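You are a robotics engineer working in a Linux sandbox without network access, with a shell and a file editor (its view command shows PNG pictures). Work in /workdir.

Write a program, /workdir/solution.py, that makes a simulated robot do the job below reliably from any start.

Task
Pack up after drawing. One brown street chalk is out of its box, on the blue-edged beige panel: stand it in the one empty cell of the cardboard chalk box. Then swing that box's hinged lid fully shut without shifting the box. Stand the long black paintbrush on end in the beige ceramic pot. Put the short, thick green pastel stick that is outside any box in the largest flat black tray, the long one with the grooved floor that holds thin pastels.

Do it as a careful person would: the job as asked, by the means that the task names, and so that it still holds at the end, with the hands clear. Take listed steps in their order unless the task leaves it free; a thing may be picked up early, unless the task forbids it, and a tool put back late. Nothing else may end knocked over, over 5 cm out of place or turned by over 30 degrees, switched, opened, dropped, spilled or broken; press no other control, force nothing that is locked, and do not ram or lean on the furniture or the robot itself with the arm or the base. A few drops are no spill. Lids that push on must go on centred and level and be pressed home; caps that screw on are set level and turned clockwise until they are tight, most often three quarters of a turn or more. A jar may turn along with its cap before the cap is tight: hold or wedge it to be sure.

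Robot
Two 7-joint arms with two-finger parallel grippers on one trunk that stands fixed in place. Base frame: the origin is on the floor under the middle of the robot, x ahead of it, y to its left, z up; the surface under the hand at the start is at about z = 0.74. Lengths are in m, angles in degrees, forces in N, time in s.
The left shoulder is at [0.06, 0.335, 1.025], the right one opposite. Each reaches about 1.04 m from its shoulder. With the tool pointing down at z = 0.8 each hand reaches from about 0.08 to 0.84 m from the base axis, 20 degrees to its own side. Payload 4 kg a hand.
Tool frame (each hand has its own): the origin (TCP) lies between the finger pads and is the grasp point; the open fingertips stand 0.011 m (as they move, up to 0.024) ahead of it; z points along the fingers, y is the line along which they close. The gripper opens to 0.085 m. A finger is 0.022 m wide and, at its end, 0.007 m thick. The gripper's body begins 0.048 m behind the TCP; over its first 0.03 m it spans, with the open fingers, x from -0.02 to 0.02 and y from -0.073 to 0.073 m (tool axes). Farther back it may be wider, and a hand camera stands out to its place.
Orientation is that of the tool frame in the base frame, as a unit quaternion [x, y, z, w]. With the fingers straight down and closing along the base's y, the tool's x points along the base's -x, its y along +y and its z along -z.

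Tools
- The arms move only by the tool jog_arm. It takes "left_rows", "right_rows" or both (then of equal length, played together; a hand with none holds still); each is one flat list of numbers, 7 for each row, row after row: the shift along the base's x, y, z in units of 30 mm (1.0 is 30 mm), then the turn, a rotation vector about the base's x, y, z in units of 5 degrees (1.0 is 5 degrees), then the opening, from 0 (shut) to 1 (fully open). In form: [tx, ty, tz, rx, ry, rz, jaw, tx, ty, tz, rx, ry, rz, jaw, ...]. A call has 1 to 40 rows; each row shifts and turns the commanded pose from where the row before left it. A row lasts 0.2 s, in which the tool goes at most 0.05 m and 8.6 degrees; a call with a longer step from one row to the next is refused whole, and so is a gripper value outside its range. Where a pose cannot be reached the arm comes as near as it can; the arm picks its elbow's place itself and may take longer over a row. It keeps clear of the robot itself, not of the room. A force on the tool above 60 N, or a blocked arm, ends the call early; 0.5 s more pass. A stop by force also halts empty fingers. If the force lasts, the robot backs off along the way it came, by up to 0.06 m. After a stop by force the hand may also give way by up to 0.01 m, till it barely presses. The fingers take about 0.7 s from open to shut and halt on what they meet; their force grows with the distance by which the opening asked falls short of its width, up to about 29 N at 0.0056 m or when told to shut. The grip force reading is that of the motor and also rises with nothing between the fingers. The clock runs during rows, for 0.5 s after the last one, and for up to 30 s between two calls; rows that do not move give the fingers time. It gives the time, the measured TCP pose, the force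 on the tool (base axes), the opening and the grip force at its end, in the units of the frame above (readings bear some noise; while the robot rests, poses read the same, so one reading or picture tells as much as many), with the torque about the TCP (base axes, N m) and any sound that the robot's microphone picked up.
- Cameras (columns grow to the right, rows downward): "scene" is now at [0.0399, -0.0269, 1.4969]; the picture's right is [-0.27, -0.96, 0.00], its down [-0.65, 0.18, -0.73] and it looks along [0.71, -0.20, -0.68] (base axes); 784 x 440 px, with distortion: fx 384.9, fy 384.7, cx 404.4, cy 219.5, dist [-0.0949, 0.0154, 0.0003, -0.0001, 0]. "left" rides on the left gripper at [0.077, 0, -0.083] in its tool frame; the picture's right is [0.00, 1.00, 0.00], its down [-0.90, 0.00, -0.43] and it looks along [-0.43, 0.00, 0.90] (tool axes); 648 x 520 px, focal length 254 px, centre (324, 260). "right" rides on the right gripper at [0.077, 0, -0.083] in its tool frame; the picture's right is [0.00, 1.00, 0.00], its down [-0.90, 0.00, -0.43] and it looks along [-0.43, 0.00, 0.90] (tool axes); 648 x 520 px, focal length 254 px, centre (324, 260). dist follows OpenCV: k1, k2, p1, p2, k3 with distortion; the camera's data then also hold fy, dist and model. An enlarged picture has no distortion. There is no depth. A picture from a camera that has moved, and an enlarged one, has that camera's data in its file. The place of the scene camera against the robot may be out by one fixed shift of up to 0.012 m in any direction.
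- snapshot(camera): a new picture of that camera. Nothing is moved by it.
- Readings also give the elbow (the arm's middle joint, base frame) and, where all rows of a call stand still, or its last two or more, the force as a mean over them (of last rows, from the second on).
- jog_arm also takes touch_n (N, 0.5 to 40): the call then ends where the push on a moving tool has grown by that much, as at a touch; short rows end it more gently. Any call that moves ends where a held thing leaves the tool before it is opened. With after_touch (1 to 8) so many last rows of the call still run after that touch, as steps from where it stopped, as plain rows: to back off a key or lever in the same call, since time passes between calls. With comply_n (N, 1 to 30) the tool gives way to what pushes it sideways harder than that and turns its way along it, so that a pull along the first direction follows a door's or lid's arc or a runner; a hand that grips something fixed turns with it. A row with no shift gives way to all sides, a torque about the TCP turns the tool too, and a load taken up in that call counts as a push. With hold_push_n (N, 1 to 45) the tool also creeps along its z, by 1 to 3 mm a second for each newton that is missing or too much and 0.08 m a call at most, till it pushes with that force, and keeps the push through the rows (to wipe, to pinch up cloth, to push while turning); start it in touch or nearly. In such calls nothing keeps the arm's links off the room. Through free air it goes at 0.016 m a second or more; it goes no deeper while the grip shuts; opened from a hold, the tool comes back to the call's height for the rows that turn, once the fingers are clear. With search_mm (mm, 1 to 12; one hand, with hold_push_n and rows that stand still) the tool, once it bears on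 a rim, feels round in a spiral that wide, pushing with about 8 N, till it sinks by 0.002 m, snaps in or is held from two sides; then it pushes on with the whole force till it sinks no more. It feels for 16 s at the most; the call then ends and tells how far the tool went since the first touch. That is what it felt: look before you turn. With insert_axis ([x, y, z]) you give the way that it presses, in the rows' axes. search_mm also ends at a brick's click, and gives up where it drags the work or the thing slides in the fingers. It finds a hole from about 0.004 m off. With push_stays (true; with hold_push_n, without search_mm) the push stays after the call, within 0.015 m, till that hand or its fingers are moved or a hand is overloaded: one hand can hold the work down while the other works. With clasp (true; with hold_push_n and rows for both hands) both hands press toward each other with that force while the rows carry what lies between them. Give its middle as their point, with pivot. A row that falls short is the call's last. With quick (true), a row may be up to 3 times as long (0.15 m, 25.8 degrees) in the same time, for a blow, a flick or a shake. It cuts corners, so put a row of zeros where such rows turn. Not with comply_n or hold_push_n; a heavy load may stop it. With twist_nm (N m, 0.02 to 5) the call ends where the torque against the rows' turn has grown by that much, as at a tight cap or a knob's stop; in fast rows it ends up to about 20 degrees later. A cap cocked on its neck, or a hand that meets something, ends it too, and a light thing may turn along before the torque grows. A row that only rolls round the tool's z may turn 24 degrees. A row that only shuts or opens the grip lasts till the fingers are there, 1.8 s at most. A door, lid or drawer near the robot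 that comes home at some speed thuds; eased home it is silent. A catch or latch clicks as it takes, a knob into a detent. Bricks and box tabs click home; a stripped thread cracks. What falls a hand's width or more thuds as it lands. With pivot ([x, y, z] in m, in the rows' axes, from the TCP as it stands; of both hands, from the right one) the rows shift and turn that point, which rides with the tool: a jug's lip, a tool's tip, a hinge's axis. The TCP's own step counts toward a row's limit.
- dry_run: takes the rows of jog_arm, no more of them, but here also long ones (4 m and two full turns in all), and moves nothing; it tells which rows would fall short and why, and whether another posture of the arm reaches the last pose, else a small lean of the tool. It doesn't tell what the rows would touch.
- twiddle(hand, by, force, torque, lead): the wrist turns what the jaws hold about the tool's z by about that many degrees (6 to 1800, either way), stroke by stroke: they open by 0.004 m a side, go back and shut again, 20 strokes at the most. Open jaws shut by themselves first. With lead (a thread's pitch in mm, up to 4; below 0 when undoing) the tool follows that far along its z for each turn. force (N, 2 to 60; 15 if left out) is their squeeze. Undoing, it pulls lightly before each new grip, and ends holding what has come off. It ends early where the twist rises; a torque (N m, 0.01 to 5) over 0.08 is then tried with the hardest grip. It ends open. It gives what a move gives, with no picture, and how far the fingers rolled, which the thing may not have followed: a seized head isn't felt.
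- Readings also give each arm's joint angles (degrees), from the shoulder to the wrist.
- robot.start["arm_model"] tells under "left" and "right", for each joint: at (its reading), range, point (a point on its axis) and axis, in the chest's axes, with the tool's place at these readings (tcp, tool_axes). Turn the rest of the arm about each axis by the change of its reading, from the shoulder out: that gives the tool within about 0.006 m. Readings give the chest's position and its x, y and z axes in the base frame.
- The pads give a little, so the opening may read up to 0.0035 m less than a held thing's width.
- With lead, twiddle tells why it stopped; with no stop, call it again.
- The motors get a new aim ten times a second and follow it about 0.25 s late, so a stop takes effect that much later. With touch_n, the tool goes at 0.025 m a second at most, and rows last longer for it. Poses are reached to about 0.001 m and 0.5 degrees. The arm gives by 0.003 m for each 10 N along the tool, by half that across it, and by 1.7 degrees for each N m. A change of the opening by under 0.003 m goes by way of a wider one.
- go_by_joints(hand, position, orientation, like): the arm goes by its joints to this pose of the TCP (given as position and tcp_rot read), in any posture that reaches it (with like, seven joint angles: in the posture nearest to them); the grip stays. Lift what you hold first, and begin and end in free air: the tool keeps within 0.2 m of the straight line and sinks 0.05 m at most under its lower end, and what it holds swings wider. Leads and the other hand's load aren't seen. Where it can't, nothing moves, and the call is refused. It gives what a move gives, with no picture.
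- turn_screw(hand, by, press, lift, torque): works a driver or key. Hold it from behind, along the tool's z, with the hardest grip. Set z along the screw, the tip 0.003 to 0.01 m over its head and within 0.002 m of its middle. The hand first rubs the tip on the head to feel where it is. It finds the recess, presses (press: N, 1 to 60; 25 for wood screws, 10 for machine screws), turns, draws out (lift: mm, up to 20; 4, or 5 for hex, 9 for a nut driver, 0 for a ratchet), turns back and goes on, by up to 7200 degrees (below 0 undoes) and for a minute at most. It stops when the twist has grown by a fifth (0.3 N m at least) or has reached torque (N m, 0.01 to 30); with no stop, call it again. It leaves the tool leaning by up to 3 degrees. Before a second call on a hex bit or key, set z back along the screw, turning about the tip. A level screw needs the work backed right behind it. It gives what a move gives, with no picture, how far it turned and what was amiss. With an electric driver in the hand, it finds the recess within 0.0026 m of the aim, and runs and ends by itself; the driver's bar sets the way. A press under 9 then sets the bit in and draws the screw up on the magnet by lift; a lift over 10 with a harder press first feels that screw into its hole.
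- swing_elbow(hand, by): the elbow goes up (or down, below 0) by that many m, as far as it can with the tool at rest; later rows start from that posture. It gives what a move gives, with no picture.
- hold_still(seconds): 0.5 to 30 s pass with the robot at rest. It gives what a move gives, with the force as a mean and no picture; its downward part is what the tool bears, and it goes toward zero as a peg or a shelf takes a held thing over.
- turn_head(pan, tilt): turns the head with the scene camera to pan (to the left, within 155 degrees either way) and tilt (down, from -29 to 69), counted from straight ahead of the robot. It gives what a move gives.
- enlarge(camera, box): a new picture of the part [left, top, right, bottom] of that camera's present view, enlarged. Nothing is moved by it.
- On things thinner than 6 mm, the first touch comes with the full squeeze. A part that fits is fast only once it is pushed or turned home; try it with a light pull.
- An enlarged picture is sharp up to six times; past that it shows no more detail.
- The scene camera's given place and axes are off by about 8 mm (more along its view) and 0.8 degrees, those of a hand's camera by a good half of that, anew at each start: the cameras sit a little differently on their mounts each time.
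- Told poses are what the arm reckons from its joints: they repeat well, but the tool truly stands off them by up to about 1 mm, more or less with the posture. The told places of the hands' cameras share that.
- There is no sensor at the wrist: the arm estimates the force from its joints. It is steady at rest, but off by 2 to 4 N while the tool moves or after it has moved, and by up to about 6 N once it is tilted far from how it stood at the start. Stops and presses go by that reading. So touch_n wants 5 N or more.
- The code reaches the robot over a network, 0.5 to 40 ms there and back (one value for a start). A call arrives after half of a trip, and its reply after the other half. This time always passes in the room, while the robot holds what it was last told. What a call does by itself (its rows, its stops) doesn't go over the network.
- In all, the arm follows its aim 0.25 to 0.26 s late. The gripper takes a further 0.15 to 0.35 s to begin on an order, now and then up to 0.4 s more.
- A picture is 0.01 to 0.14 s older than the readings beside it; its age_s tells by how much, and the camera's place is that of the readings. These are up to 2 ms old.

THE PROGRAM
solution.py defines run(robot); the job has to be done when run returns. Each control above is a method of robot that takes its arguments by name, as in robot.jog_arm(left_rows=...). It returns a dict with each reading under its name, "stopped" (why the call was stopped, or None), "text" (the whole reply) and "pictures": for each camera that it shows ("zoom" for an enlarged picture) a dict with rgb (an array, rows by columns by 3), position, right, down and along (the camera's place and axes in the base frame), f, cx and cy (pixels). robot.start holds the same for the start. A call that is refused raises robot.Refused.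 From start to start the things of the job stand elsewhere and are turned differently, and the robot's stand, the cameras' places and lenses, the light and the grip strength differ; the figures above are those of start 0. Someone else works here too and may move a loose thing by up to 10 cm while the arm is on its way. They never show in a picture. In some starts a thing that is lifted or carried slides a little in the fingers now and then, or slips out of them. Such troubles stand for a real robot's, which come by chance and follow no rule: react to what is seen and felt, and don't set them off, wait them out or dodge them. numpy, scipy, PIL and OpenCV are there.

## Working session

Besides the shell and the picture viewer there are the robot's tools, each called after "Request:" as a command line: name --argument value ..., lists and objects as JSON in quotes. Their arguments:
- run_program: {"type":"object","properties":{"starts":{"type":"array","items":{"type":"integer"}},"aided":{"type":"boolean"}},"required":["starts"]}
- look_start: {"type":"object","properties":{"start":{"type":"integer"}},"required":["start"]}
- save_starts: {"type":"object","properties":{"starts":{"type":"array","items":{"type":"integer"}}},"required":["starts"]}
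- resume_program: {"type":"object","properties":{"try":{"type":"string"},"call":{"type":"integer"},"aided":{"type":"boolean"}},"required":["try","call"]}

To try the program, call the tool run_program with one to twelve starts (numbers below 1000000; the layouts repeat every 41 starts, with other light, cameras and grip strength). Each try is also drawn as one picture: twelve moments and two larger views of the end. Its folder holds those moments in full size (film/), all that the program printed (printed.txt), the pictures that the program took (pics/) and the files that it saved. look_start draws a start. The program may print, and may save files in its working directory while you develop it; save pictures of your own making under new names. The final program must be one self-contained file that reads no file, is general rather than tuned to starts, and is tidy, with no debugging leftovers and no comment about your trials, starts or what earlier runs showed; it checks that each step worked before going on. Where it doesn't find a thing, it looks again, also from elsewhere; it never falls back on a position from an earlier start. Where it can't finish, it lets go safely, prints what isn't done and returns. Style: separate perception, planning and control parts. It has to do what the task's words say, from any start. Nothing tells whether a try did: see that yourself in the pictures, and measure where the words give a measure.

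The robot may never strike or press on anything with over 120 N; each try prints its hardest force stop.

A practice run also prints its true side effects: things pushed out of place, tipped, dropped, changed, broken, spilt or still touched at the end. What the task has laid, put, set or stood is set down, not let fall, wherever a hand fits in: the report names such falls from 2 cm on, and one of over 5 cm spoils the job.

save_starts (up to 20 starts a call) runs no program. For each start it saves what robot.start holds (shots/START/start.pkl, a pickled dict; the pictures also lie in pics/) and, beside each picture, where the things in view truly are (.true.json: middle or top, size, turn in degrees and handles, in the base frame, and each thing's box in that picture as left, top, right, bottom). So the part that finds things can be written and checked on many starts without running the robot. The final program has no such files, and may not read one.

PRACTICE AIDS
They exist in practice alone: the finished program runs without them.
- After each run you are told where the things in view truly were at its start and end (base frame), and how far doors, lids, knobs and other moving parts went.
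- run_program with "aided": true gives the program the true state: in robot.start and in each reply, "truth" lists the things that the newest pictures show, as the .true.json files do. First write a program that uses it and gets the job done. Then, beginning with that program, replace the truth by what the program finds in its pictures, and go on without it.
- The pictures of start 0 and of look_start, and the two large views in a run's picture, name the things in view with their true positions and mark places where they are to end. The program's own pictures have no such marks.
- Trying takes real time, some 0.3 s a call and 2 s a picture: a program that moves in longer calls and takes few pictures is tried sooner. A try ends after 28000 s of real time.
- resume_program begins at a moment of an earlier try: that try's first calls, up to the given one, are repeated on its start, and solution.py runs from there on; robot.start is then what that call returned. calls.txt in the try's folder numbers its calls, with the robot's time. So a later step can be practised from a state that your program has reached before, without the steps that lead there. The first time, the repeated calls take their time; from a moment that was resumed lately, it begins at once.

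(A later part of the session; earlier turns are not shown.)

```bash
cd /workdir/dev/src; cat 00_head.py 25_scene.py 30_planning.py
```

```text
"""Pack up after drawing: chalk into its box, lid shut, brush into the pot, green pastel into the tray.

The parts of this file, in order: measures, geometry, perception (pictures to places), planning
(places to arm paths), control (paths to robot calls) and the task's steps.
Lengths are in metres and angles in degrees; places are in the robot's base frame.
"""
import itertools
from dataclasses import dataclass, replace
from functools import partial

import cv2
import numpy as np
from scipy import ndimage
from scipy.spatial.transform import Rotation

# ======================================================================================
# Measures of the things and of the hand
# ======================================================================================

DESK_Z = 0.74
PANEL_Z = 0.749
WORK_AREA = (0.25, 1.25, -0.75, 0.60)       # x from, x to, y from, y to

CHALK_LENGTH, CHALK_RADIUS, CHALK_BEVEL = 0.0707, 0.0125, 0.0008
STICK_LENGTH, STICK_RADIUS = 0.038, 0.007
BRUSH_LENGTH, BRUSH_RADIUS = 0.22, 0.006
BRUSH_FOOT = -0.106     # where its handle is seen to end, from its middle
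BRUSH_BELLY = 0.025     # where it is thickest

BOX_WIDTH, BOX_DEPTH, BOX_WALL = 0.15, 0.116, 0.002
BOX_COLUMNS, BOX_ROWS = 5, 4
CELL_PITCH, DIVIDER_THICKNESS = (0.0293, 0.0282), 0.0013
BOX_FLOOR_Z, DIVIDER_Z, CHALK_TOP_Z, BOX_RIM_Z = 0.743, 0.8029, 0.8132, 0.815
HINGE_Z, LID_LENGTH = 0.816, 0.119

POT_RADIUS, POT_BORE = 0.0365, 0.032
POT_FLOOR_Z, POT_RIM_Z = 0.745, 0.835

BOWL_FOOT_RADIUS, BOWL_RADIUS, BOWL_RIM_Z = 0.053, 0.076, 0.80
SHARPENER_RADIUS, SHARPENER_TOP_Z = 0.062, 0.862
TRAY_FLOOR_Z = 0.752

FULL_OPENING = 0.085
PAD_HALF_WIDTH, PAD_THICKNESS = 0.011, 0.007
PALM_EDGE = np.array([0.02, 0.0, -0.055])      # hides from the hand's camera what lies beyond it

UP = np.array([0.0, 0.0, 1.0])

def near_rod(points, rod):
    """Which of the points stand over a lying rod or over the strip of desk that it may hide."""
    along = np.clip((points - rod.centre) @ rod.axis, -rod.length / 2, rod.length / 2)
    return np.linalg.norm((points - rod.at(along))[..., :2], axis=-1) < rod.radius + 0.012


@dataclass
class Scene:
    """What has been seen of the desk so far."""
    clutter: np.ndarray = None      # the cells of the desk grid that aren't seen to be bare
    box: Box = None
    pot: np.ndarray = None
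    bowl: np.ndarray = None
    sharpener: np.ndarray = None
    tray_spot: TraySpot = None
    brush_top: np.ndarray = None    # the middle of what stands out of the pot
    snags: tuple = ()               # where the two fingertips were each time something stopped them

    def columns(self):
        """Upright things as (place, radius, top)."""
        known = [(self.pot, POT_RADIUS, POT_RIM_Z), (self.bowl, BOWL_RADIUS, BOWL_RIM_Z + 0.002),
                 (self.sharpener, SHARPENER_RADIUS + 0.008, SHARPENER_TOP_Z), (self.brush_top, 0.05, POT_FLOOR_Z + 0.2)]
        return [column for column in known if column[0] is not None]

    def spots_to_shun(self):
        """Where a thing that slips from the fingers would be lost, as (place, radius)."""
        return [] if self.bowl is None else [(self.bowl, BOWL_RADIUS + 0.004)]

    def bowl_gap(self, points):
        """How near the points come to the bowl, whose wall flares out towards its rim."""
        if self.bowl is None:
            return np.inf
        wall = np.interp(points[:, 2], (DESK_Z, BOWL_RIM_Z), (BOWL_FOOT_RADIUS, BOWL_RADIUS))
        return np.maximum(np.linalg.norm((points - self.bowl)[:, :2], axis=1) - wall, points[:, 2] - BOWL_RIM_Z).min()

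    def clutter_under(self, points, rod):
        """The share of the points that stand over something other than the bare desk and the rod on it."""
        if not len(points) or rod.foot_z > DESK_Z + 0.004:
            return 0.0
        return float((self.clutter[DESK_GRID.index(points)] & ~near_rod(points, rod)).mean())

    def snagged(self, tips):
        """Whether the fingertips have been stopped more than once on their way down to about these places."""
        gaps = (np.linalg.norm((tips[:, None] - snag)[..., :2], axis=-1).min(1).max() for snag in self.snags)
        return sum(gap < 0.01 for gap in gaps) > 1


# ======================================================================================
# Planning: the arm
# ======================================================================================

MAX_REACH = 0.729       # shoulder to wrist, with the elbow still a little bent
EASY_REACH = 0.70
ENTRY_Z = 1.05          # the hand changes posture only at this height, above all things
ELBOW_ROOM = 0.50       # the elbows keep this near to the robot's middle, since the room beside it isn't seen

# Signs and offsets of the joint angles that keep the tool in place: shoulder and wrist can each be flipped.
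TWINS = [([1, shoulder, 1, 1, 1, wrist, 1], 90 * np.array([1 - shoulder, 0, 1 - shoulder, 0, 1 - wrist, 0, 1 - wrist]))
         for shoulder in (1, -1) for wrist in (1, -1)]


class Chain:
    """Kinematics of one arm. Like the real arm, it follows a path with the least joint motion."""

    def __init__(self, model, chest):
        self.zero = np.array(model["at"], float)
        self.limits = np.array(model["range"], float)
        self.axes = np.array([unit(chest.R @ axis) for axis in model["axis"]])
        self.anchors = chest.apply(model["point"])
        self.tool = chest @ Pose.of(model["tcp"], model["tool_axes"])
        self.shoulder = self.anchors[1]
        self.hand_length = np.linalg.norm(self.tool.p - self.anchors[5])

    def frames(self, joints):
        """The tool's pose, and a point on each joint with its axis."""
        R, t, points, axes = np.eye(3), np.zeros(3), [], []
        for axis, anchor, angle in zip(self.axes, self.anchors, joints - self.zero):
            points.append(R @ anchor + t)
            axes.append(R @ axis)
            R = R @ turn(axis * angle)
            t = points[-1] - R @ anchor
        return Pose(t, R) @ self.tool, np.array(points), np.array(axes)

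    def jacobian(self, tool, points, axes):
        return np.vstack([np.cross(axes, tool.p - points).T, axes.T * self.hand_length])

    def solve(self, joints, pose, rounds=6):
        """The nearest joint angles that give a pose, with the joints' points; None if it isn't reached."""
        for _ in range(rounds):
            tool, points, axes = self.frames(joints)
            error = np.r_[pose.p - tool.p, self.hand_length * cv2.Rodrigues(pose.R @ tool.R.T)[0].ravel()]
            if np.linalg.norm(error) < 7e-4:
                return joints, points
            J = self.jacobian(tool, points, axes)
            change = np.degrees(J.T @ np.linalg.solve(J @ J.T + 2e-5 * np.eye(6), error))
            joints = joints + change * min(1.0, 25 / np.abs(change).max())
        return None

    def margin(self, joints):
        return min((joints - self.limits[:, 0]).min(), (self.limits[:, 1] - joints).min())

    def reach(self, pose):
        return np.linalg.norm(pose.p - self.hand_length * pose.R[:, 2] - self.shoulder)

    def drawn_in(self, pose, reach=EASY_REACH):
        """The pose, shifted level towards the shoulder until it is within reach."""
        inward = unit((self.shoulder - pose.p + self.hand_length * pose.R[:, 2]) * [1, 1, 0])
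        for _ in range(100):
            if self.reach(pose) <= reach:
                break
            pose = pose.moved(0.004 * inward)
        return pose

    def strain(self, joints, points):
        """How awkward a posture is: a low elbow, a joint near its limit, a straight wrist."""
        shoulder, elbow, wrist = points[1], points[3], points[5]
        line = unit(wrist - shoulder)
        swivel = angle_between(elbow - shoulder - line * ((elbow - shoulder) @ line), UP - line * line[2])
        rolls = np.abs(joints[[0, 2, 4, 6]]).max()
        return ((swivel / 60) ** 2 + (max(rolls - 135, 0) / 30) ** 2 + (max(abs(joints[5]) - 100, 0) / 15) ** 2
                + (max(30 - abs(joints[5]), 0) / 20) ** 2 + 0.15 * (joints[5] < 0) + (joints[0] / 300) ** 2)

    def postures(self, pose):
        """Joint angles that give a pose, from all round the elbow's circle, easiest first."""
        joints = self.zero
        for step in between(self.tool, pose):
            joints = (self.solve(joints, step) or (joints,))[0]
        start = self.solve(joints, pose, 30)
        if start is None:
            return []
        circle = [start]
        for sense in (1, -1):
            joints, along = start[0], None
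            for _ in range(14):
                idle = np.linalg.svd(self.jacobian(*self.frames(joints)))[2][-1]
                along = idle * (sense if along is None else np.sign(idle @ along))
                step = self.solve(joints + 18 * along, pose)
                if step is None:
                    break
                joints = step[0]
                circle.append(step)
        found = [(wrapped(joints * signs + offsets), points) for joints, points in circle for signs, offsets in TWINS]
        found = [(self.strain(joints, points), joints) for joints, points in found if self.margin(joints) > 6]
        easiest = [joints for _, joints in sorted(found, key=lambda item: item[0])[:12]]
        return [step[0] for step in (self.solve(joints, pose, 12) for joints in easiest) if step]


def between(start, end, step=0.03, step_angle=6.0, long_way=False):
    """Poses from start (left out) to end: a straight line, an even swing of the fingers, an even roll."""
    tip = swing(start.R[:, 2], end.R[:, 2])
    rest = (turn(tip) @ start.R).T @ end.R
    roll = np.degrees(np.arctan2(rest[1, 0], rest[0, 0]))
    if long_way:
        roll -= 360 * np.sign(roll)
    count = max(np.linalg.norm(end.p - start.p) / step, np.hypot(np.linalg.norm(tip), roll) / step_angle, 1)
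    parts = np.linspace(0, 1, int(np.ceil(count)) + 1)[1:]
    return [Pose(start.p + (end.p - start.p) * s, turn(tip * s) @ start.R @ turn(UP * roll * s)) for s in parts]


# ======================================================================================
# Planning: keeping clear
# ======================================================================================

def block(xs, ys, zs, spacing=0.014):
    """Points over the faces of a block."""
    ticks = [np.linspace(a, b, int(abs(b - a) / spacing) + 2) for a, b in (xs, ys, zs)]
    points = np.stack(np.meshgrid(*ticks, indexing="ij"), -1)
    outer = np.ones(points.shape[:3], bool)
    outer[1:-1, 1:-1, 1:-1] = False
    return points[outer]


def finger_points(opening):
    half, lead = opening / 2, fingertip_lead(opening)
    pad = (-PAD_HALF_WIDTH, PAD_HALF_WIDTH)
    finger = np.vstack([block(pad, (half, half + PAD_THICKNESS), (lead - 0.006, lead)),
                        block(pad, (half, half + 0.013), (lead - 0.04, lead - 0.006))])
    return np.vstack([finger, finger * [1, -1, 1]])


def fingertips(tool, opening):
    return tool.apply([[0, side * (opening + PAD_THICKNESS) / 2, fingertip_lead(opening)] for side in (1, -1)])


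def hand_points(opening):
    """Points over the hand, in the tool frame."""
    half, lead = opening / 2, fingertip_lead(opening)
    joint, knuckle = np.array([0, half + 0.025, lead - 0.042]), np.array([0, 0.061 + 0.15 * opening, -0.065])
    edge = np.vstack([np.linspace(joint, knuckle, 5), np.linspace(knuckle, knuckle - [0, 0, 0.025], 3)])
    links = np.vstack([edge * [1, side, 1] + [x, 0, 0] for side in (1, -1) for x in (-0.018, 0, 0.018)])
    wrist = Rod(np.array([0, 0, -0.18]), UP, 0.17, 0.038).surface(10, 14)
    return np.vstack([finger_points(opening), links, wrist,
                      block((-0.02, 0.02), (-0.04, 0.04), (-0.095, -0.048), 0.02),
                      block((-0.055, -0.035), (-0.02, 0.02), (-0.12, -0.083)),
                      block((0.064, 0.097), (-0.014, 0.014), (-0.113, -0.082)),
                      block((0.04, 0.076), (-0.047, 0.047), (-0.165, -0.142), 0.02)])


class Relief:
    """The height of the things that stand on the desk, widened by several margins."""

    def __init__(self, box, columns):
        self.grid = Grid.over(-0.2, 1.4, -0.9, 0.9, 0.004)
        ground = self.grid.points(0.0)
        height = np.full(self.grid.shape, DESK_Z, np.float32)
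        for centre, radius, top in columns:
            inside = np.linalg.norm(ground[..., :2] - centre[:2], axis=-1) < radius
            height[inside] = np.maximum(height[inside], top)
        if box is not None:
            local = box.pose.inverse().apply(ground)
            height[(abs(local[..., 0]) < BOX_WIDTH / 2) & (abs(local[..., 1]) < BOX_DEPTH / 2)] = HINGE_Z
            along, radius = np.meshgrid(np.linspace(-0.5, 0.5, 80) * BOX_WIDTH, np.linspace(0, LID_LENGTH, 60))
            lid = box.lid_point(along, radius, box.lid_angle)
            np.maximum.at(height, self.grid.index(lid), lid[..., 2])
        self.tight, self.near, self.wide, self.far = (cv2.dilate(height, self.grid.disc(margin))
                                                      for margin in (0.004, 0.008, 0.02, 0.06))

    def clearance(self, points, heights):
        return (points[:, 2] - heights[self.grid.index(points)]).min()

    def crowding(self, points):
        """0 where points keep well clear of all that stands on the desk, up to 1 where they come close."""
        heights = self.wide[self.grid.index(points)]
        tall = heights > DESK_Z + 0.001
        return float(np.clip((heights + 0.015 - points[:, 2])[tall].max(initial=0) / 0.015, 0, 1))

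    def arm_clears(self, joints_at):
        links = np.vstack([np.linspace(joints_at[2], joints_at[3], 4), np.linspace(joints_at[3], joints_at[5], 9)])
        return self.clearance(links, self.far) > 0.065 and joints_at[3][2] > DESK_Z + 0.22


class Router:
    """Finds paths that one arm can follow without touching anything.

    Plans are made without slack where that can be done. They are carried out with it, as the arm never quite
    takes the planned posture.
    """

    def __init__(self, chain, relief, slack=False):
        self.chain, self.relief, self.slack = chain, relief, slack

    def fits(self, pose, body):
        heights = self.relief.tight if self.slack else self.relief.near
        return self.chain.reach(pose) <= MAX_REACH and self.relief.clearance(pose.apply(body), heights) > -0.001

    def sound(self, before, joints, points):
        """Whether a step keeps off the joints' limits, whips no joint round and leaves the arm clear."""
        margin, whip, elbow = (1, 22, ELBOW_ROOM + 0.04) if self.slack else (5, 14, ELBOW_ROOM)
        return (self.chain.margin(joints) > margin and abs(joints - before)[::2].max() < whip
                and abs(points[3, 1]) < elbow and self.relief.arm_clears(points))

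    def trace(self, joints, poses, body):
        """The joint angles at the end of a path and the worst strain on the way; None if it can't be done."""
        strain = 0.0
        for pose in poses:
            step = self.chain.solve(joints, pose) if self.fits(pose, body) else None
            if step is None or not self.sound(joints, *step):
                return None
            joints = step[0]
            strain = max(strain, self.chain.strain(*step))
        return joints, strain

    def route(self, joints, start, waypoints, body):
        """A path through waypoints, rolling whichever way the wrist allows: (poses, joints, strain) or None."""
        if not waypoints:
            return [], joints, 0.0
        for long_way in (False, True)[:1 + (start.gap_to(waypoints[0])[1] > 60)]:
            poses = [self.chain.drawn_in(pose, max(EASY_REACH, self.chain.reach(start), self.chain.reach(waypoints[0])))
                     for pose in between(start, waypoints[0], long_way=long_way)]
            leg = self.trace(joints, poses, body)
            rest = leg and self.route(leg[0], waypoints[0], waypoints[1:], body)
            if rest:
                return poses + rest[0], rest[1], max(leg[1], rest[2])
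        return None

    def above(self, pose, height):
        reach = min(self.chain.reach(pose), MAX_REACH) - height / 5
        return self.chain.drawn_in(pose.raised(height), max(EASY_REACH, reach))

    def lifted(self, pose, body):
        """Just above a pose, and as far aside as it takes to free a load from a tall thing beside it; else None."""
        shifts = [way * level(heading) for way in np.arange(0.005, 0.05, 0.005) for heading in range(0, 360, 20)]
        poses = (self.above(pose.moved(shift), 0.035) for shift in (0.0, *shifts))
        return next((above for above in poses if self.fits(above, body)), None)

    def entry(self, pose):
        return self.chain.drawn_in(pose.raised(max(ENTRY_Z - pose.p[2], 0)))

    def ways_in(self, pose, body):
        """Ways to come down on a pose from its entry, as (joints at the pose, joints at the entry, strain)."""
        stops = [self.above(pose, height) for height in (0.04, 0.12) if pose.p[2] + height < ENTRY_Z]
        for joints in self.chain.postures(pose)[:8:2] if self.fits(pose, body) else ():
            up = self.route(joints, pose, [*stops, self.entry(pose)], body)
            down = up and self.route(up[1], self.entry(pose), [*stops[::-1], pose], body)
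            if down:
                yield down[1], up[1], down[2]

    def carry(self, joints, start, end, body, shun=()):
        """The lowest clear path from one pose to another, going round the (centre, radius) spots to shun."""
        ways = [[]] + [[centre + side * (radius + 0.04) * unit(np.cross(end.p - start.p, UP))]
                       for centre, radius in shun for side in (1, -1)]
        ways.sort(key=lambda way: (crosses([start.p, *way, end.p], shun), path_length([start.p, *way, end.p])))
        for way, z in itertools.product(ways, np.arange(max(start.p[2], end.p[2]), ENTRY_Z + 0.05, 0.035)):
            first, last = self.above(start, z - start.p[2]), self.above(end, z - end.p[2])
            middle = [self.chain.drawn_in(Pose(np.r_[point[:2], z], last.R)) for point in way]
            found = self.route(joints, start, [first, *middle, last, end], body)
            if found and all(self.relief.crowding(pose.apply(body)) < 0.7 for pose in found[0]
                             if min(np.linalg.norm((pose.p - anchor.p)[:2]) for anchor in (start, end)) > 0.04):
                return found
        return None


def path_length(points):
    return np.linalg.norm(np.diff(np.array(points)[:, :2], axis=0), axis=1).sum()


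def crosses(points, spots):
    line = np.vstack([np.linspace(a[:2], b[:2], 30) for a, b in zip(points, points[1:])])
    return any(np.linalg.norm(line - centre[:2], axis=1).min() < radius for centre, radius in spots)
```

```bash
cd /workdir/dev/src; cat 35_grasps.py
```

```text
# ======================================================================================
# Planning: grasps and set-downs
# ======================================================================================

TIP_GAP = 0.0018        # the fingertips stay this far above what a rod lies on
THIN_RADIUS = 0.01      # a thinner rod needs all the depth of grip that it can get
THIN_TIP_GAP = 0.0001


@dataclass
class Grasp:
    """A way to take a lying rod. The tool's heading is the rod's heading plus `skew`."""
    skew: float
    dip: float
    camera_up: bool
    station: float = 0.0    # where along the rod the middle of the pads bears
    cost: float = 0.0
    spare: float = 0.026    # how much wider than the rod the fingers open

    @property
    def by_ends(self):
        return abs(wrapped(self.skew, 180)) > 55

    def width(self, rod):
        return rod.length if self.by_ends else 2 * rod.radius

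    def opening(self, rod):
        slant = abs(np.sin(np.radians(self.skew))) * rod.length
        return min(FULL_OPENING, max(self.width(rod), slant) + self.spare)

    def pose(self, rod):
        """The tool pose with the fingertips just above the support and the pads centred on the station."""
        sin, cos = np.sin(np.radians(self.dip)), np.cos(np.radians(self.dip))
        lead = fingertip_lead(self.width(rod))
        corner_ahead, corner_below = lead * cos - PAD_HALF_WIDTH * sin, lead * sin + PAD_HALF_WIDTH * cos
        depth = rod.radius - (TIP_GAP if rod.radius > THIN_RADIUS else THIN_TIP_GAP)
        ahead = min(depth * sin / max(cos, 1e-6), 2 * PAD_HALF_WIDTH * sin)
        chord_middle = corner_ahead + (ahead - depth * cos / sin) / 2
        heading = heading_of(rod.axis) + self.skew
        tcp = rod.at(self.station) - chord_middle * level(heading) + (corner_below - depth) * UP
        return Pose(tcp, aim(heading, self.dip, self.camera_up))

    def held(self, rod, tool=None):
        """The rod in the tool's frame, once the fingers have centred it and squared it to their pads."""
        held = rod.carried((tool or self.pose(rod)).inverse())
        axis = unit(held.axis * ([0, 1, 0] if self.by_ends else [1, 0, 1]))
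        return replace(held, centre=held.centre * [1, 0, 1], axis=axis)


CHALK_DIP = 35.0        # the hand leans this much from the chalk's line, at the desk and in the box
CHALK_STATION = 0.027   # the pads hold the chalk this far from its middle


def either_way(*angles):
    return [0, *(sign * angle for angle in angles for sign in (-1, 1))]


def also_narrow(grasps):
    """The grasps, and at a cost the same with the fingers barely open, for tight places."""
    return [*grasps, *(replace(grasp, spare=0.013, cost=grasp.cost + 0.8) for grasp in grasps)]


def fetching_grasps(rod):
    """Ways to take a rod to lay it down elsewhere; a skewed grasp drags it, so it costs more."""
    if rod.length < FULL_OPENING:
        ways = ([(side, extra, 0.0) for side in (0, 180) for extra in either_way(15, 30)]
                + [(side, extra, 0.0) for side in (90, 270) for extra in either_way(4, 8, 12, 16, 20, 26)])
    else:
        ways = [(side, 0, station) for side in (0, 180) for station in (-0.1, *np.arange(-0.09, 0.1, 0.015), 0.1)]
    return also_narrow([Grasp(side + extra, dip, camera_up, station,
                              abs(extra) / 5 + abs(station) / 0.04 + ((dip - 70) / 40) ** 2 + side % 180 / 180)
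                        for side, extra, station in ways
                        for dip in (28, 40, 50, 60, 70, 80, 90) for camera_up in (True, False)])


def standing_grasps():
    """Ways to take the chalk by one end, so that the rest of it can go down into a cell."""
    return [Grasp(0, CHALK_DIP, True, -CHALK_STATION), Grasp(180, CHALK_DIP, True, CHALK_STATION)]


def brush_grasps():
    """Ways to take the brush on its thick part, so that the camera is over the bristles and sees the other end."""
    return also_narrow([Grasp(180, dip, False, station, abs(dip - 70) / 12 + abs(station - BRUSH_BELLY) / 0.02)
                        for dip in (76, 70, 60) for station in (BRUSH_BELLY, 0.035, 0.017, 0.05)])


def load_points(held):
    return held.surface(int(held.length / 0.012) + 2, 6)


def lay_down_poses(grasp, rod, targets):
    """Tool poses, each with a cost, that lay a grasped rod as one of the (rod, cost) targets."""
    pose, held = grasp.pose(rod), grasp.held(rod)
    heading = heading_of(pose.R @ held.axis)
    for (target, cost), flip in itertools.product(targets, (0, 180)):
        for roll in either_way(15, 30) if grasp.by_ends else (0,):
            R = turn(UP * (heading_of(target.axis) + flip - heading)) @ turn(level(heading) * roll) @ pose.R
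            down = Pose(target.centre - R @ held.centre, R)
            if down.apply(hand_points(grasp.width(rod)))[:, 2].min() > target.foot_z:
                reversed_brush = flip and rod.length == BRUSH_LENGTH
                yield down, cost + abs(roll) / 100 * (1 + abs(wrapped(grasp.skew, 90)) / 3) + 3 * reversed_brush


@dataclass
class Transfer:
    """A planned pick and carry."""
    grasp: Grasp
    entry: Pose
    entry_joints: np.ndarray
    goal: Pose


def with_room(router, scene, rod, grasps):
    """The grasps for which the hand has room at the rod, as (cost, grasp), the cheapest first."""
    options = []
    for grasp in grasps:
        pose, opening = grasp.pose(rod), grasp.opening(rod)
        body = hand_points(opening)
        if (router.fits(pose, body) and pose.apply(body)[:, 2].min() > rod.foot_z
                and not scene.snagged(fingertips(pose, opening))):
            fingers = pose.apply(finger_points(opening))
            clutter = scene.clutter_under(fingers[fingers[:, 2] < rod.foot_z + 0.016], rod)
            options.append((grasp.cost + 2 * router.relief.crowding(pose.apply(body)) + 6 * clutter
                            + max(router.chain.reach(pose) - EASY_REACH, 0) / 0.03, grasp))
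    return sorted(options, key=lambda item: item[0])


def plan_transfer(router, scene, rod, grasps, goals, plunge=0.0, patience=14):
    """The cheapest grasp and arm posture from which the rod can be carried to a goal, or None.

    goals(grasp, rod) yields (tool pose, cost). From the goal the hand has to be able to go down by `plunge`.
    """
    relief, chain, best = router.relief, router.chain, None
    for cost, grasp in with_room(router, scene, rod, grasps):
        if patience == 0 or (best and best[0] < cost + 1):
            break
        pose, hand = grasp.pose(rod), hand_points(grasp.width(rod))
        loaded = np.vstack([hand, load_points(grasp.held(rod))])
        ends = sorted(((extra + relief.crowding(goal.apply(loaded)) + max(chain.reach(goal) - EASY_REACH, 0) / 0.02
                        + pose.gap_to(goal)[1] / 200, goal)
                       for goal, extra in goals(grasp, rod) if router.fits(goal, loaded)), key=lambda item: item[0])
        lifted = router.lifted(pose, loaded) if ends else None
        if lifted is None:
            continue
        patience -= 1
        for joints, entry_joints, strain in router.ways_in(pose, hand_points(grasp.opening(rod))):
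            lift = router.route(joints, pose, [lifted], hand)
            for extra, goal in ends[:3] if lift else ():
                carry = router.carry(lift[1], lifted, goal, loaded, scene.spots_to_shun())
                if carry and router.route(carry[1], goal, [goal.raised(-plunge)], hand[hand[:, 2] < -0.03]):
                    total = cost + extra + max(strain, carry[2]) / 2
                    if best is None or total < best[0]:
                        best = total, Transfer(grasp, router.entry(pose), entry_joints, goal)
                    break


def plan_relay(router, scene, rod, rests):
    """A way to lay a rod down as one of the rests, or None. It is taken by its very end only as a last resort."""
    grasps = [grasp for grasp in fetching_grasps(rod) if router.slack or abs(grasp.station) < 0.08]
    return plan_transfer(router, scene, rod, grasps, partial(lay_down_poses, targets=rests))


RAKE_GAP, RAKE_DIVE = 0.004, 0.08


@dataclass
class Rake:
    """A planned way to dive behind a lying rod with the shut fingers and draw it sideways."""
    entry: Pose
    entry_joints: np.ndarray
    low: Pose
    stroke: np.ndarray


def backed_off(pose):
    return pose.moved(-RAKE_DIVE * pose.R[:, 2])


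def balance_point(rod):
    return BRUSH_BELLY if rod.length == BRUSH_LENGTH else 0.0


def raking_poses(rod, way):
    """Tool poses, each with a cost, that put the shut fingertips just above the support and just beyond the rod."""
    stations = np.linspace(-0.45, 0.45, 25) * rod.length if rod.length > FULL_OPENING else [0.0]
    for skew, dip, camera_up in itertools.product(either_way(30, 60, 90), (50, 60, 70, 80), (True, False)):
        R = aim(heading_of(-way) + skew, dip, camera_up)
        fingers = finger_points(0.0) @ R.T
        lowest = fingers[:, 2].min()
        tips = fingers[fingers[:, 2] < lowest + 2 * rod.radius]
        beyond = (tips @ way).max() + rod.radius + RAKE_GAP
        for station in stations:
            tcp = rod.at(station - tips.mean(0) @ rod.axis) - beyond * way
            yield (Pose(np.r_[tcp[:2], rod.foot_z + 0.001 - lowest], R),
                   abs(station - balance_point(rod)) / 0.03 + abs(skew) / 120 + abs(dip - 65) / 50)


def raking_shift(relief, scene, rod):
    """The sideways shift that gives the most room round a rod's grip without running the rest of it into anything."""
    low = room_in(~scene.clutter | near_rod(DESK_GRID.points(DESK_Z), rod), DESK_GRID)
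    tall = room_in(relief.tight < DESK_Z + 0.001, relief.grid)
    line = rod.at(np.linspace(-0.5, 0.5, 12) * rod.length)
    grip = rod.at(balance_point(rod) + np.array([-0.01, 0.02]))

    def merit(shift):
        round_grip = np.minimum(low[DESK_GRID.index(grip + shift)], tall[relief.grid.index(grip + shift)] - 0.015)
        round_rest = low[DESK_GRID.index(line + shift)]
        return (np.minimum(round_grip, 0.04).mean() + 3 * np.minimum(round_rest, 0.012).mean()
                - np.linalg.norm(shift) / 20)

    return max((way * np.cross(UP, rod.axis) for way in either_way(0.025, 0.035, 0.045, 0.055)[1:]), key=merit)


def plan_rake(router, scene, rod, patience=30):
    """The cheapest way to rake a rod to where it has more room, or None."""
    shift = raking_shift(router.relief, scene, rod)
    way = unit(shift)
    stroke = shift + RAKE_GAP * way
    under_rim = Router(router.chain, Relief(scene.box, replace(scene, bowl=None).columns()), router.slack)
    body, options = hand_points(0.0), []
    for low, cost in raking_poses(rod, way):
        if router.fits(backed_off(low), body) and under_rim.fits(low, body) and not scene.snagged(fingertips(low, 0)):
            gap = min(scene.bowl_gap(pose.apply(body)) for pose in between(backed_off(low), low, 0.01))
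            if gap > (0.003 if router.slack else 0.007):
                fingers = low.apply(finger_points(0.0))
                tips = fingers[fingers[:, 2] < rod.foot_z + 0.016]
                clutter = sum(scene.clutter_under(tips + part * stroke, rod) for part in (0, 0.7, 1))
                options.append((cost + 4 * clutter + max(0.015 - gap, 0) / 0.01, low))
    for _, low in sorted(options, key=lambda item: item[0])[:patience]:
        start, end = backed_off(low), low.moved(stroke)
        for joints, entry_joints, _ in router.ways_in(start, body):
            if under_rim.route(joints, start, [low, end, backed_off(end)], body):
                return Rake(router.entry(start), entry_joints, low, stroke)
    return None


def chalk_over_cell(box, held, gap, slant=0.0):
    """The tool pose that holds the chalk upright over the empty cell, its foot `gap` above the box's rim."""
    R = aim(heading_of(box.back) + slant, 90 - CHALK_DIP, False)
    down = held.towards(UP)
    R = turn(swing(R @ down.axis, -UP)) @ R
    return Pose(box.cell_point(BOX_RIM_Z + gap) - R @ down.at(held.length / 2), R)


BRUSH_LEAN = 5.0        # a brush that leans on the rim as steeply as this doesn't slide
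BRUSH_PLAY = 0.0012     # it is let go this far from the rim, so that it doesn't press on the pot
BRUSH_DROP = 0.11       # from where its foot waits over the pot down to the pot's floor


def brush_over_pot(pot, held, ahead):
    """Tool poses, each with a cost, that hold the leaning brush with its foot over the pot's middle."""
    for extra in either_way(15, 30):
        R = aim(ahead + extra, BRUSH_LEAN, True)
        R = turn(swing(R @ held.axis, R[:, 0])) @ R
        foot = np.r_[pot[:2], POT_FLOOR_Z + BRUSH_DROP]
        yield Pose(foot - R @ held.at(-held.length / 2), R), abs(extra) / 40


def brush_in_pot(hover, held):
    """From a pose over the pot, the tool pose that stands the brush on the floor and close to the rim."""
    gap = POT_BORE - BRUSH_RADIUS - BRUSH_PLAY - (POT_RIM_Z - POT_FLOOR_Z) * np.tan(np.radians(BRUSH_LEAN))
    return hover.moved(gap * unit(hover.R @ held.axis * [1, 1, 0]) - BRUSH_DROP * UP)


def desk_rests(scene, router, rod, grasp):
    """Ways for a rod to lie on the bare desk so that this grasp is easy, each with a cost."""
    room, body = room_in(~scene.clutter, DESK_GRID), hand_points(FULL_OPENING)
    spots = DESK_GRID.points(DESK_Z + rod.radius)[::15, ::15][room[::15, ::15] > 0.035]
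    stations, crowding, rests = np.linspace(-0.5, 0.5, 9) * rod.length, router.relief.crowding, []
    for spot in spots:
        for heading in np.arange(-60, 61, 15) + heading_of(spot - router.chain.shoulder) - grasp.skew:
            rest = replace(rod, centre=spot, axis=level(heading))
            pose, gap = grasp.pose(rest), room[DESK_GRID.index(rest.at(stations))].min()
            if gap > 0.018 and router.chain.reach(pose) < EASY_REACH - 0.02 and not crowding(pose.apply(body)):
                rests.append((rest, np.linalg.norm(spot - rod.centre) / 0.3 + max(0.05 - gap, 0) / 0.015))
    return sorted(rests, key=lambda item: item[1])[:150]


def tray_rests(spot):
    """Ways for the stick to lie in the tray, each with a cost; across the grooves it lies best."""
    return [(STICK.lying(spot.middle, spot.groove_heading + slant, TRAY_FLOOR_Z), 0.8 * (abs(slant) < 30))
            for slant in range(-75, 91, 15)]


def lid_poses(box, angles, off=0.012, radius=0.10):
    """Tool poses that put the shut fingertips `off` outside the lid at each of these angles."""
    R = aim(heading_of(box.back) + 35, 65, False)
    return [Pose(box.lid_point(0.0, radius, angle, off) - fingertip_lead(0.0) * R[:, 2], R) for angle in angles]


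# ======================================================================================
# Planning: where to look from
# ======================================================================================

def parking_pose(chain):
    """Beside the head's view of the desk."""
    side = np.sign(chain.shoulder[1])
    return Pose(np.array([0.27, 0.42 * side, 1.15]), aim(20 * side, 90, True))


def facing(chain, point, back, height, dips):
    """Poses from which the hand's camera looks down on a point that lies `back` ahead of the TCP."""
    ahead = heading_of(point - chain.shoulder)
    return [chain.drawn_in(Pose(point - back * level(ahead + extra) + height * UP, aim(ahead + extra, dip, True)))
            for extra in either_way(25) for dip in dips]


def box_viewing_poses(box):
    return [Pose(box.middle - 0.03 * box.back + 0.13 * UP, aim(heading_of(box.back) + extra, dip, False))
            for extra in (0, 20, -20) for dip in (62, 75)]


def backdrops(scene, chain):
    """The widest bare parts of the desk in easy reach, the best first."""
    distance = np.linalg.norm((DESK_GRID.points(DESK_Z) - chain.shoulder)[..., :2], axis=-1)
    score = share_around(~scene.clutter, DESK_GRID, 0.06) * (distance > 0.4) * (distance < 0.8)
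    return [DESK_GRID.point(column, row, DESK_Z) for row, column in peaks(score, DESK_GRID, 0.08, 0.2)][:4]


def lookouts(chain):
    """Points over the desk from which one hand's camera sees all that the hand can reach."""
    side = np.sign(chain.shoulder[1])
    return [np.array([x, 0.2 * side, ENTRY_Z]) for x in (0.55, 0.85)]
```

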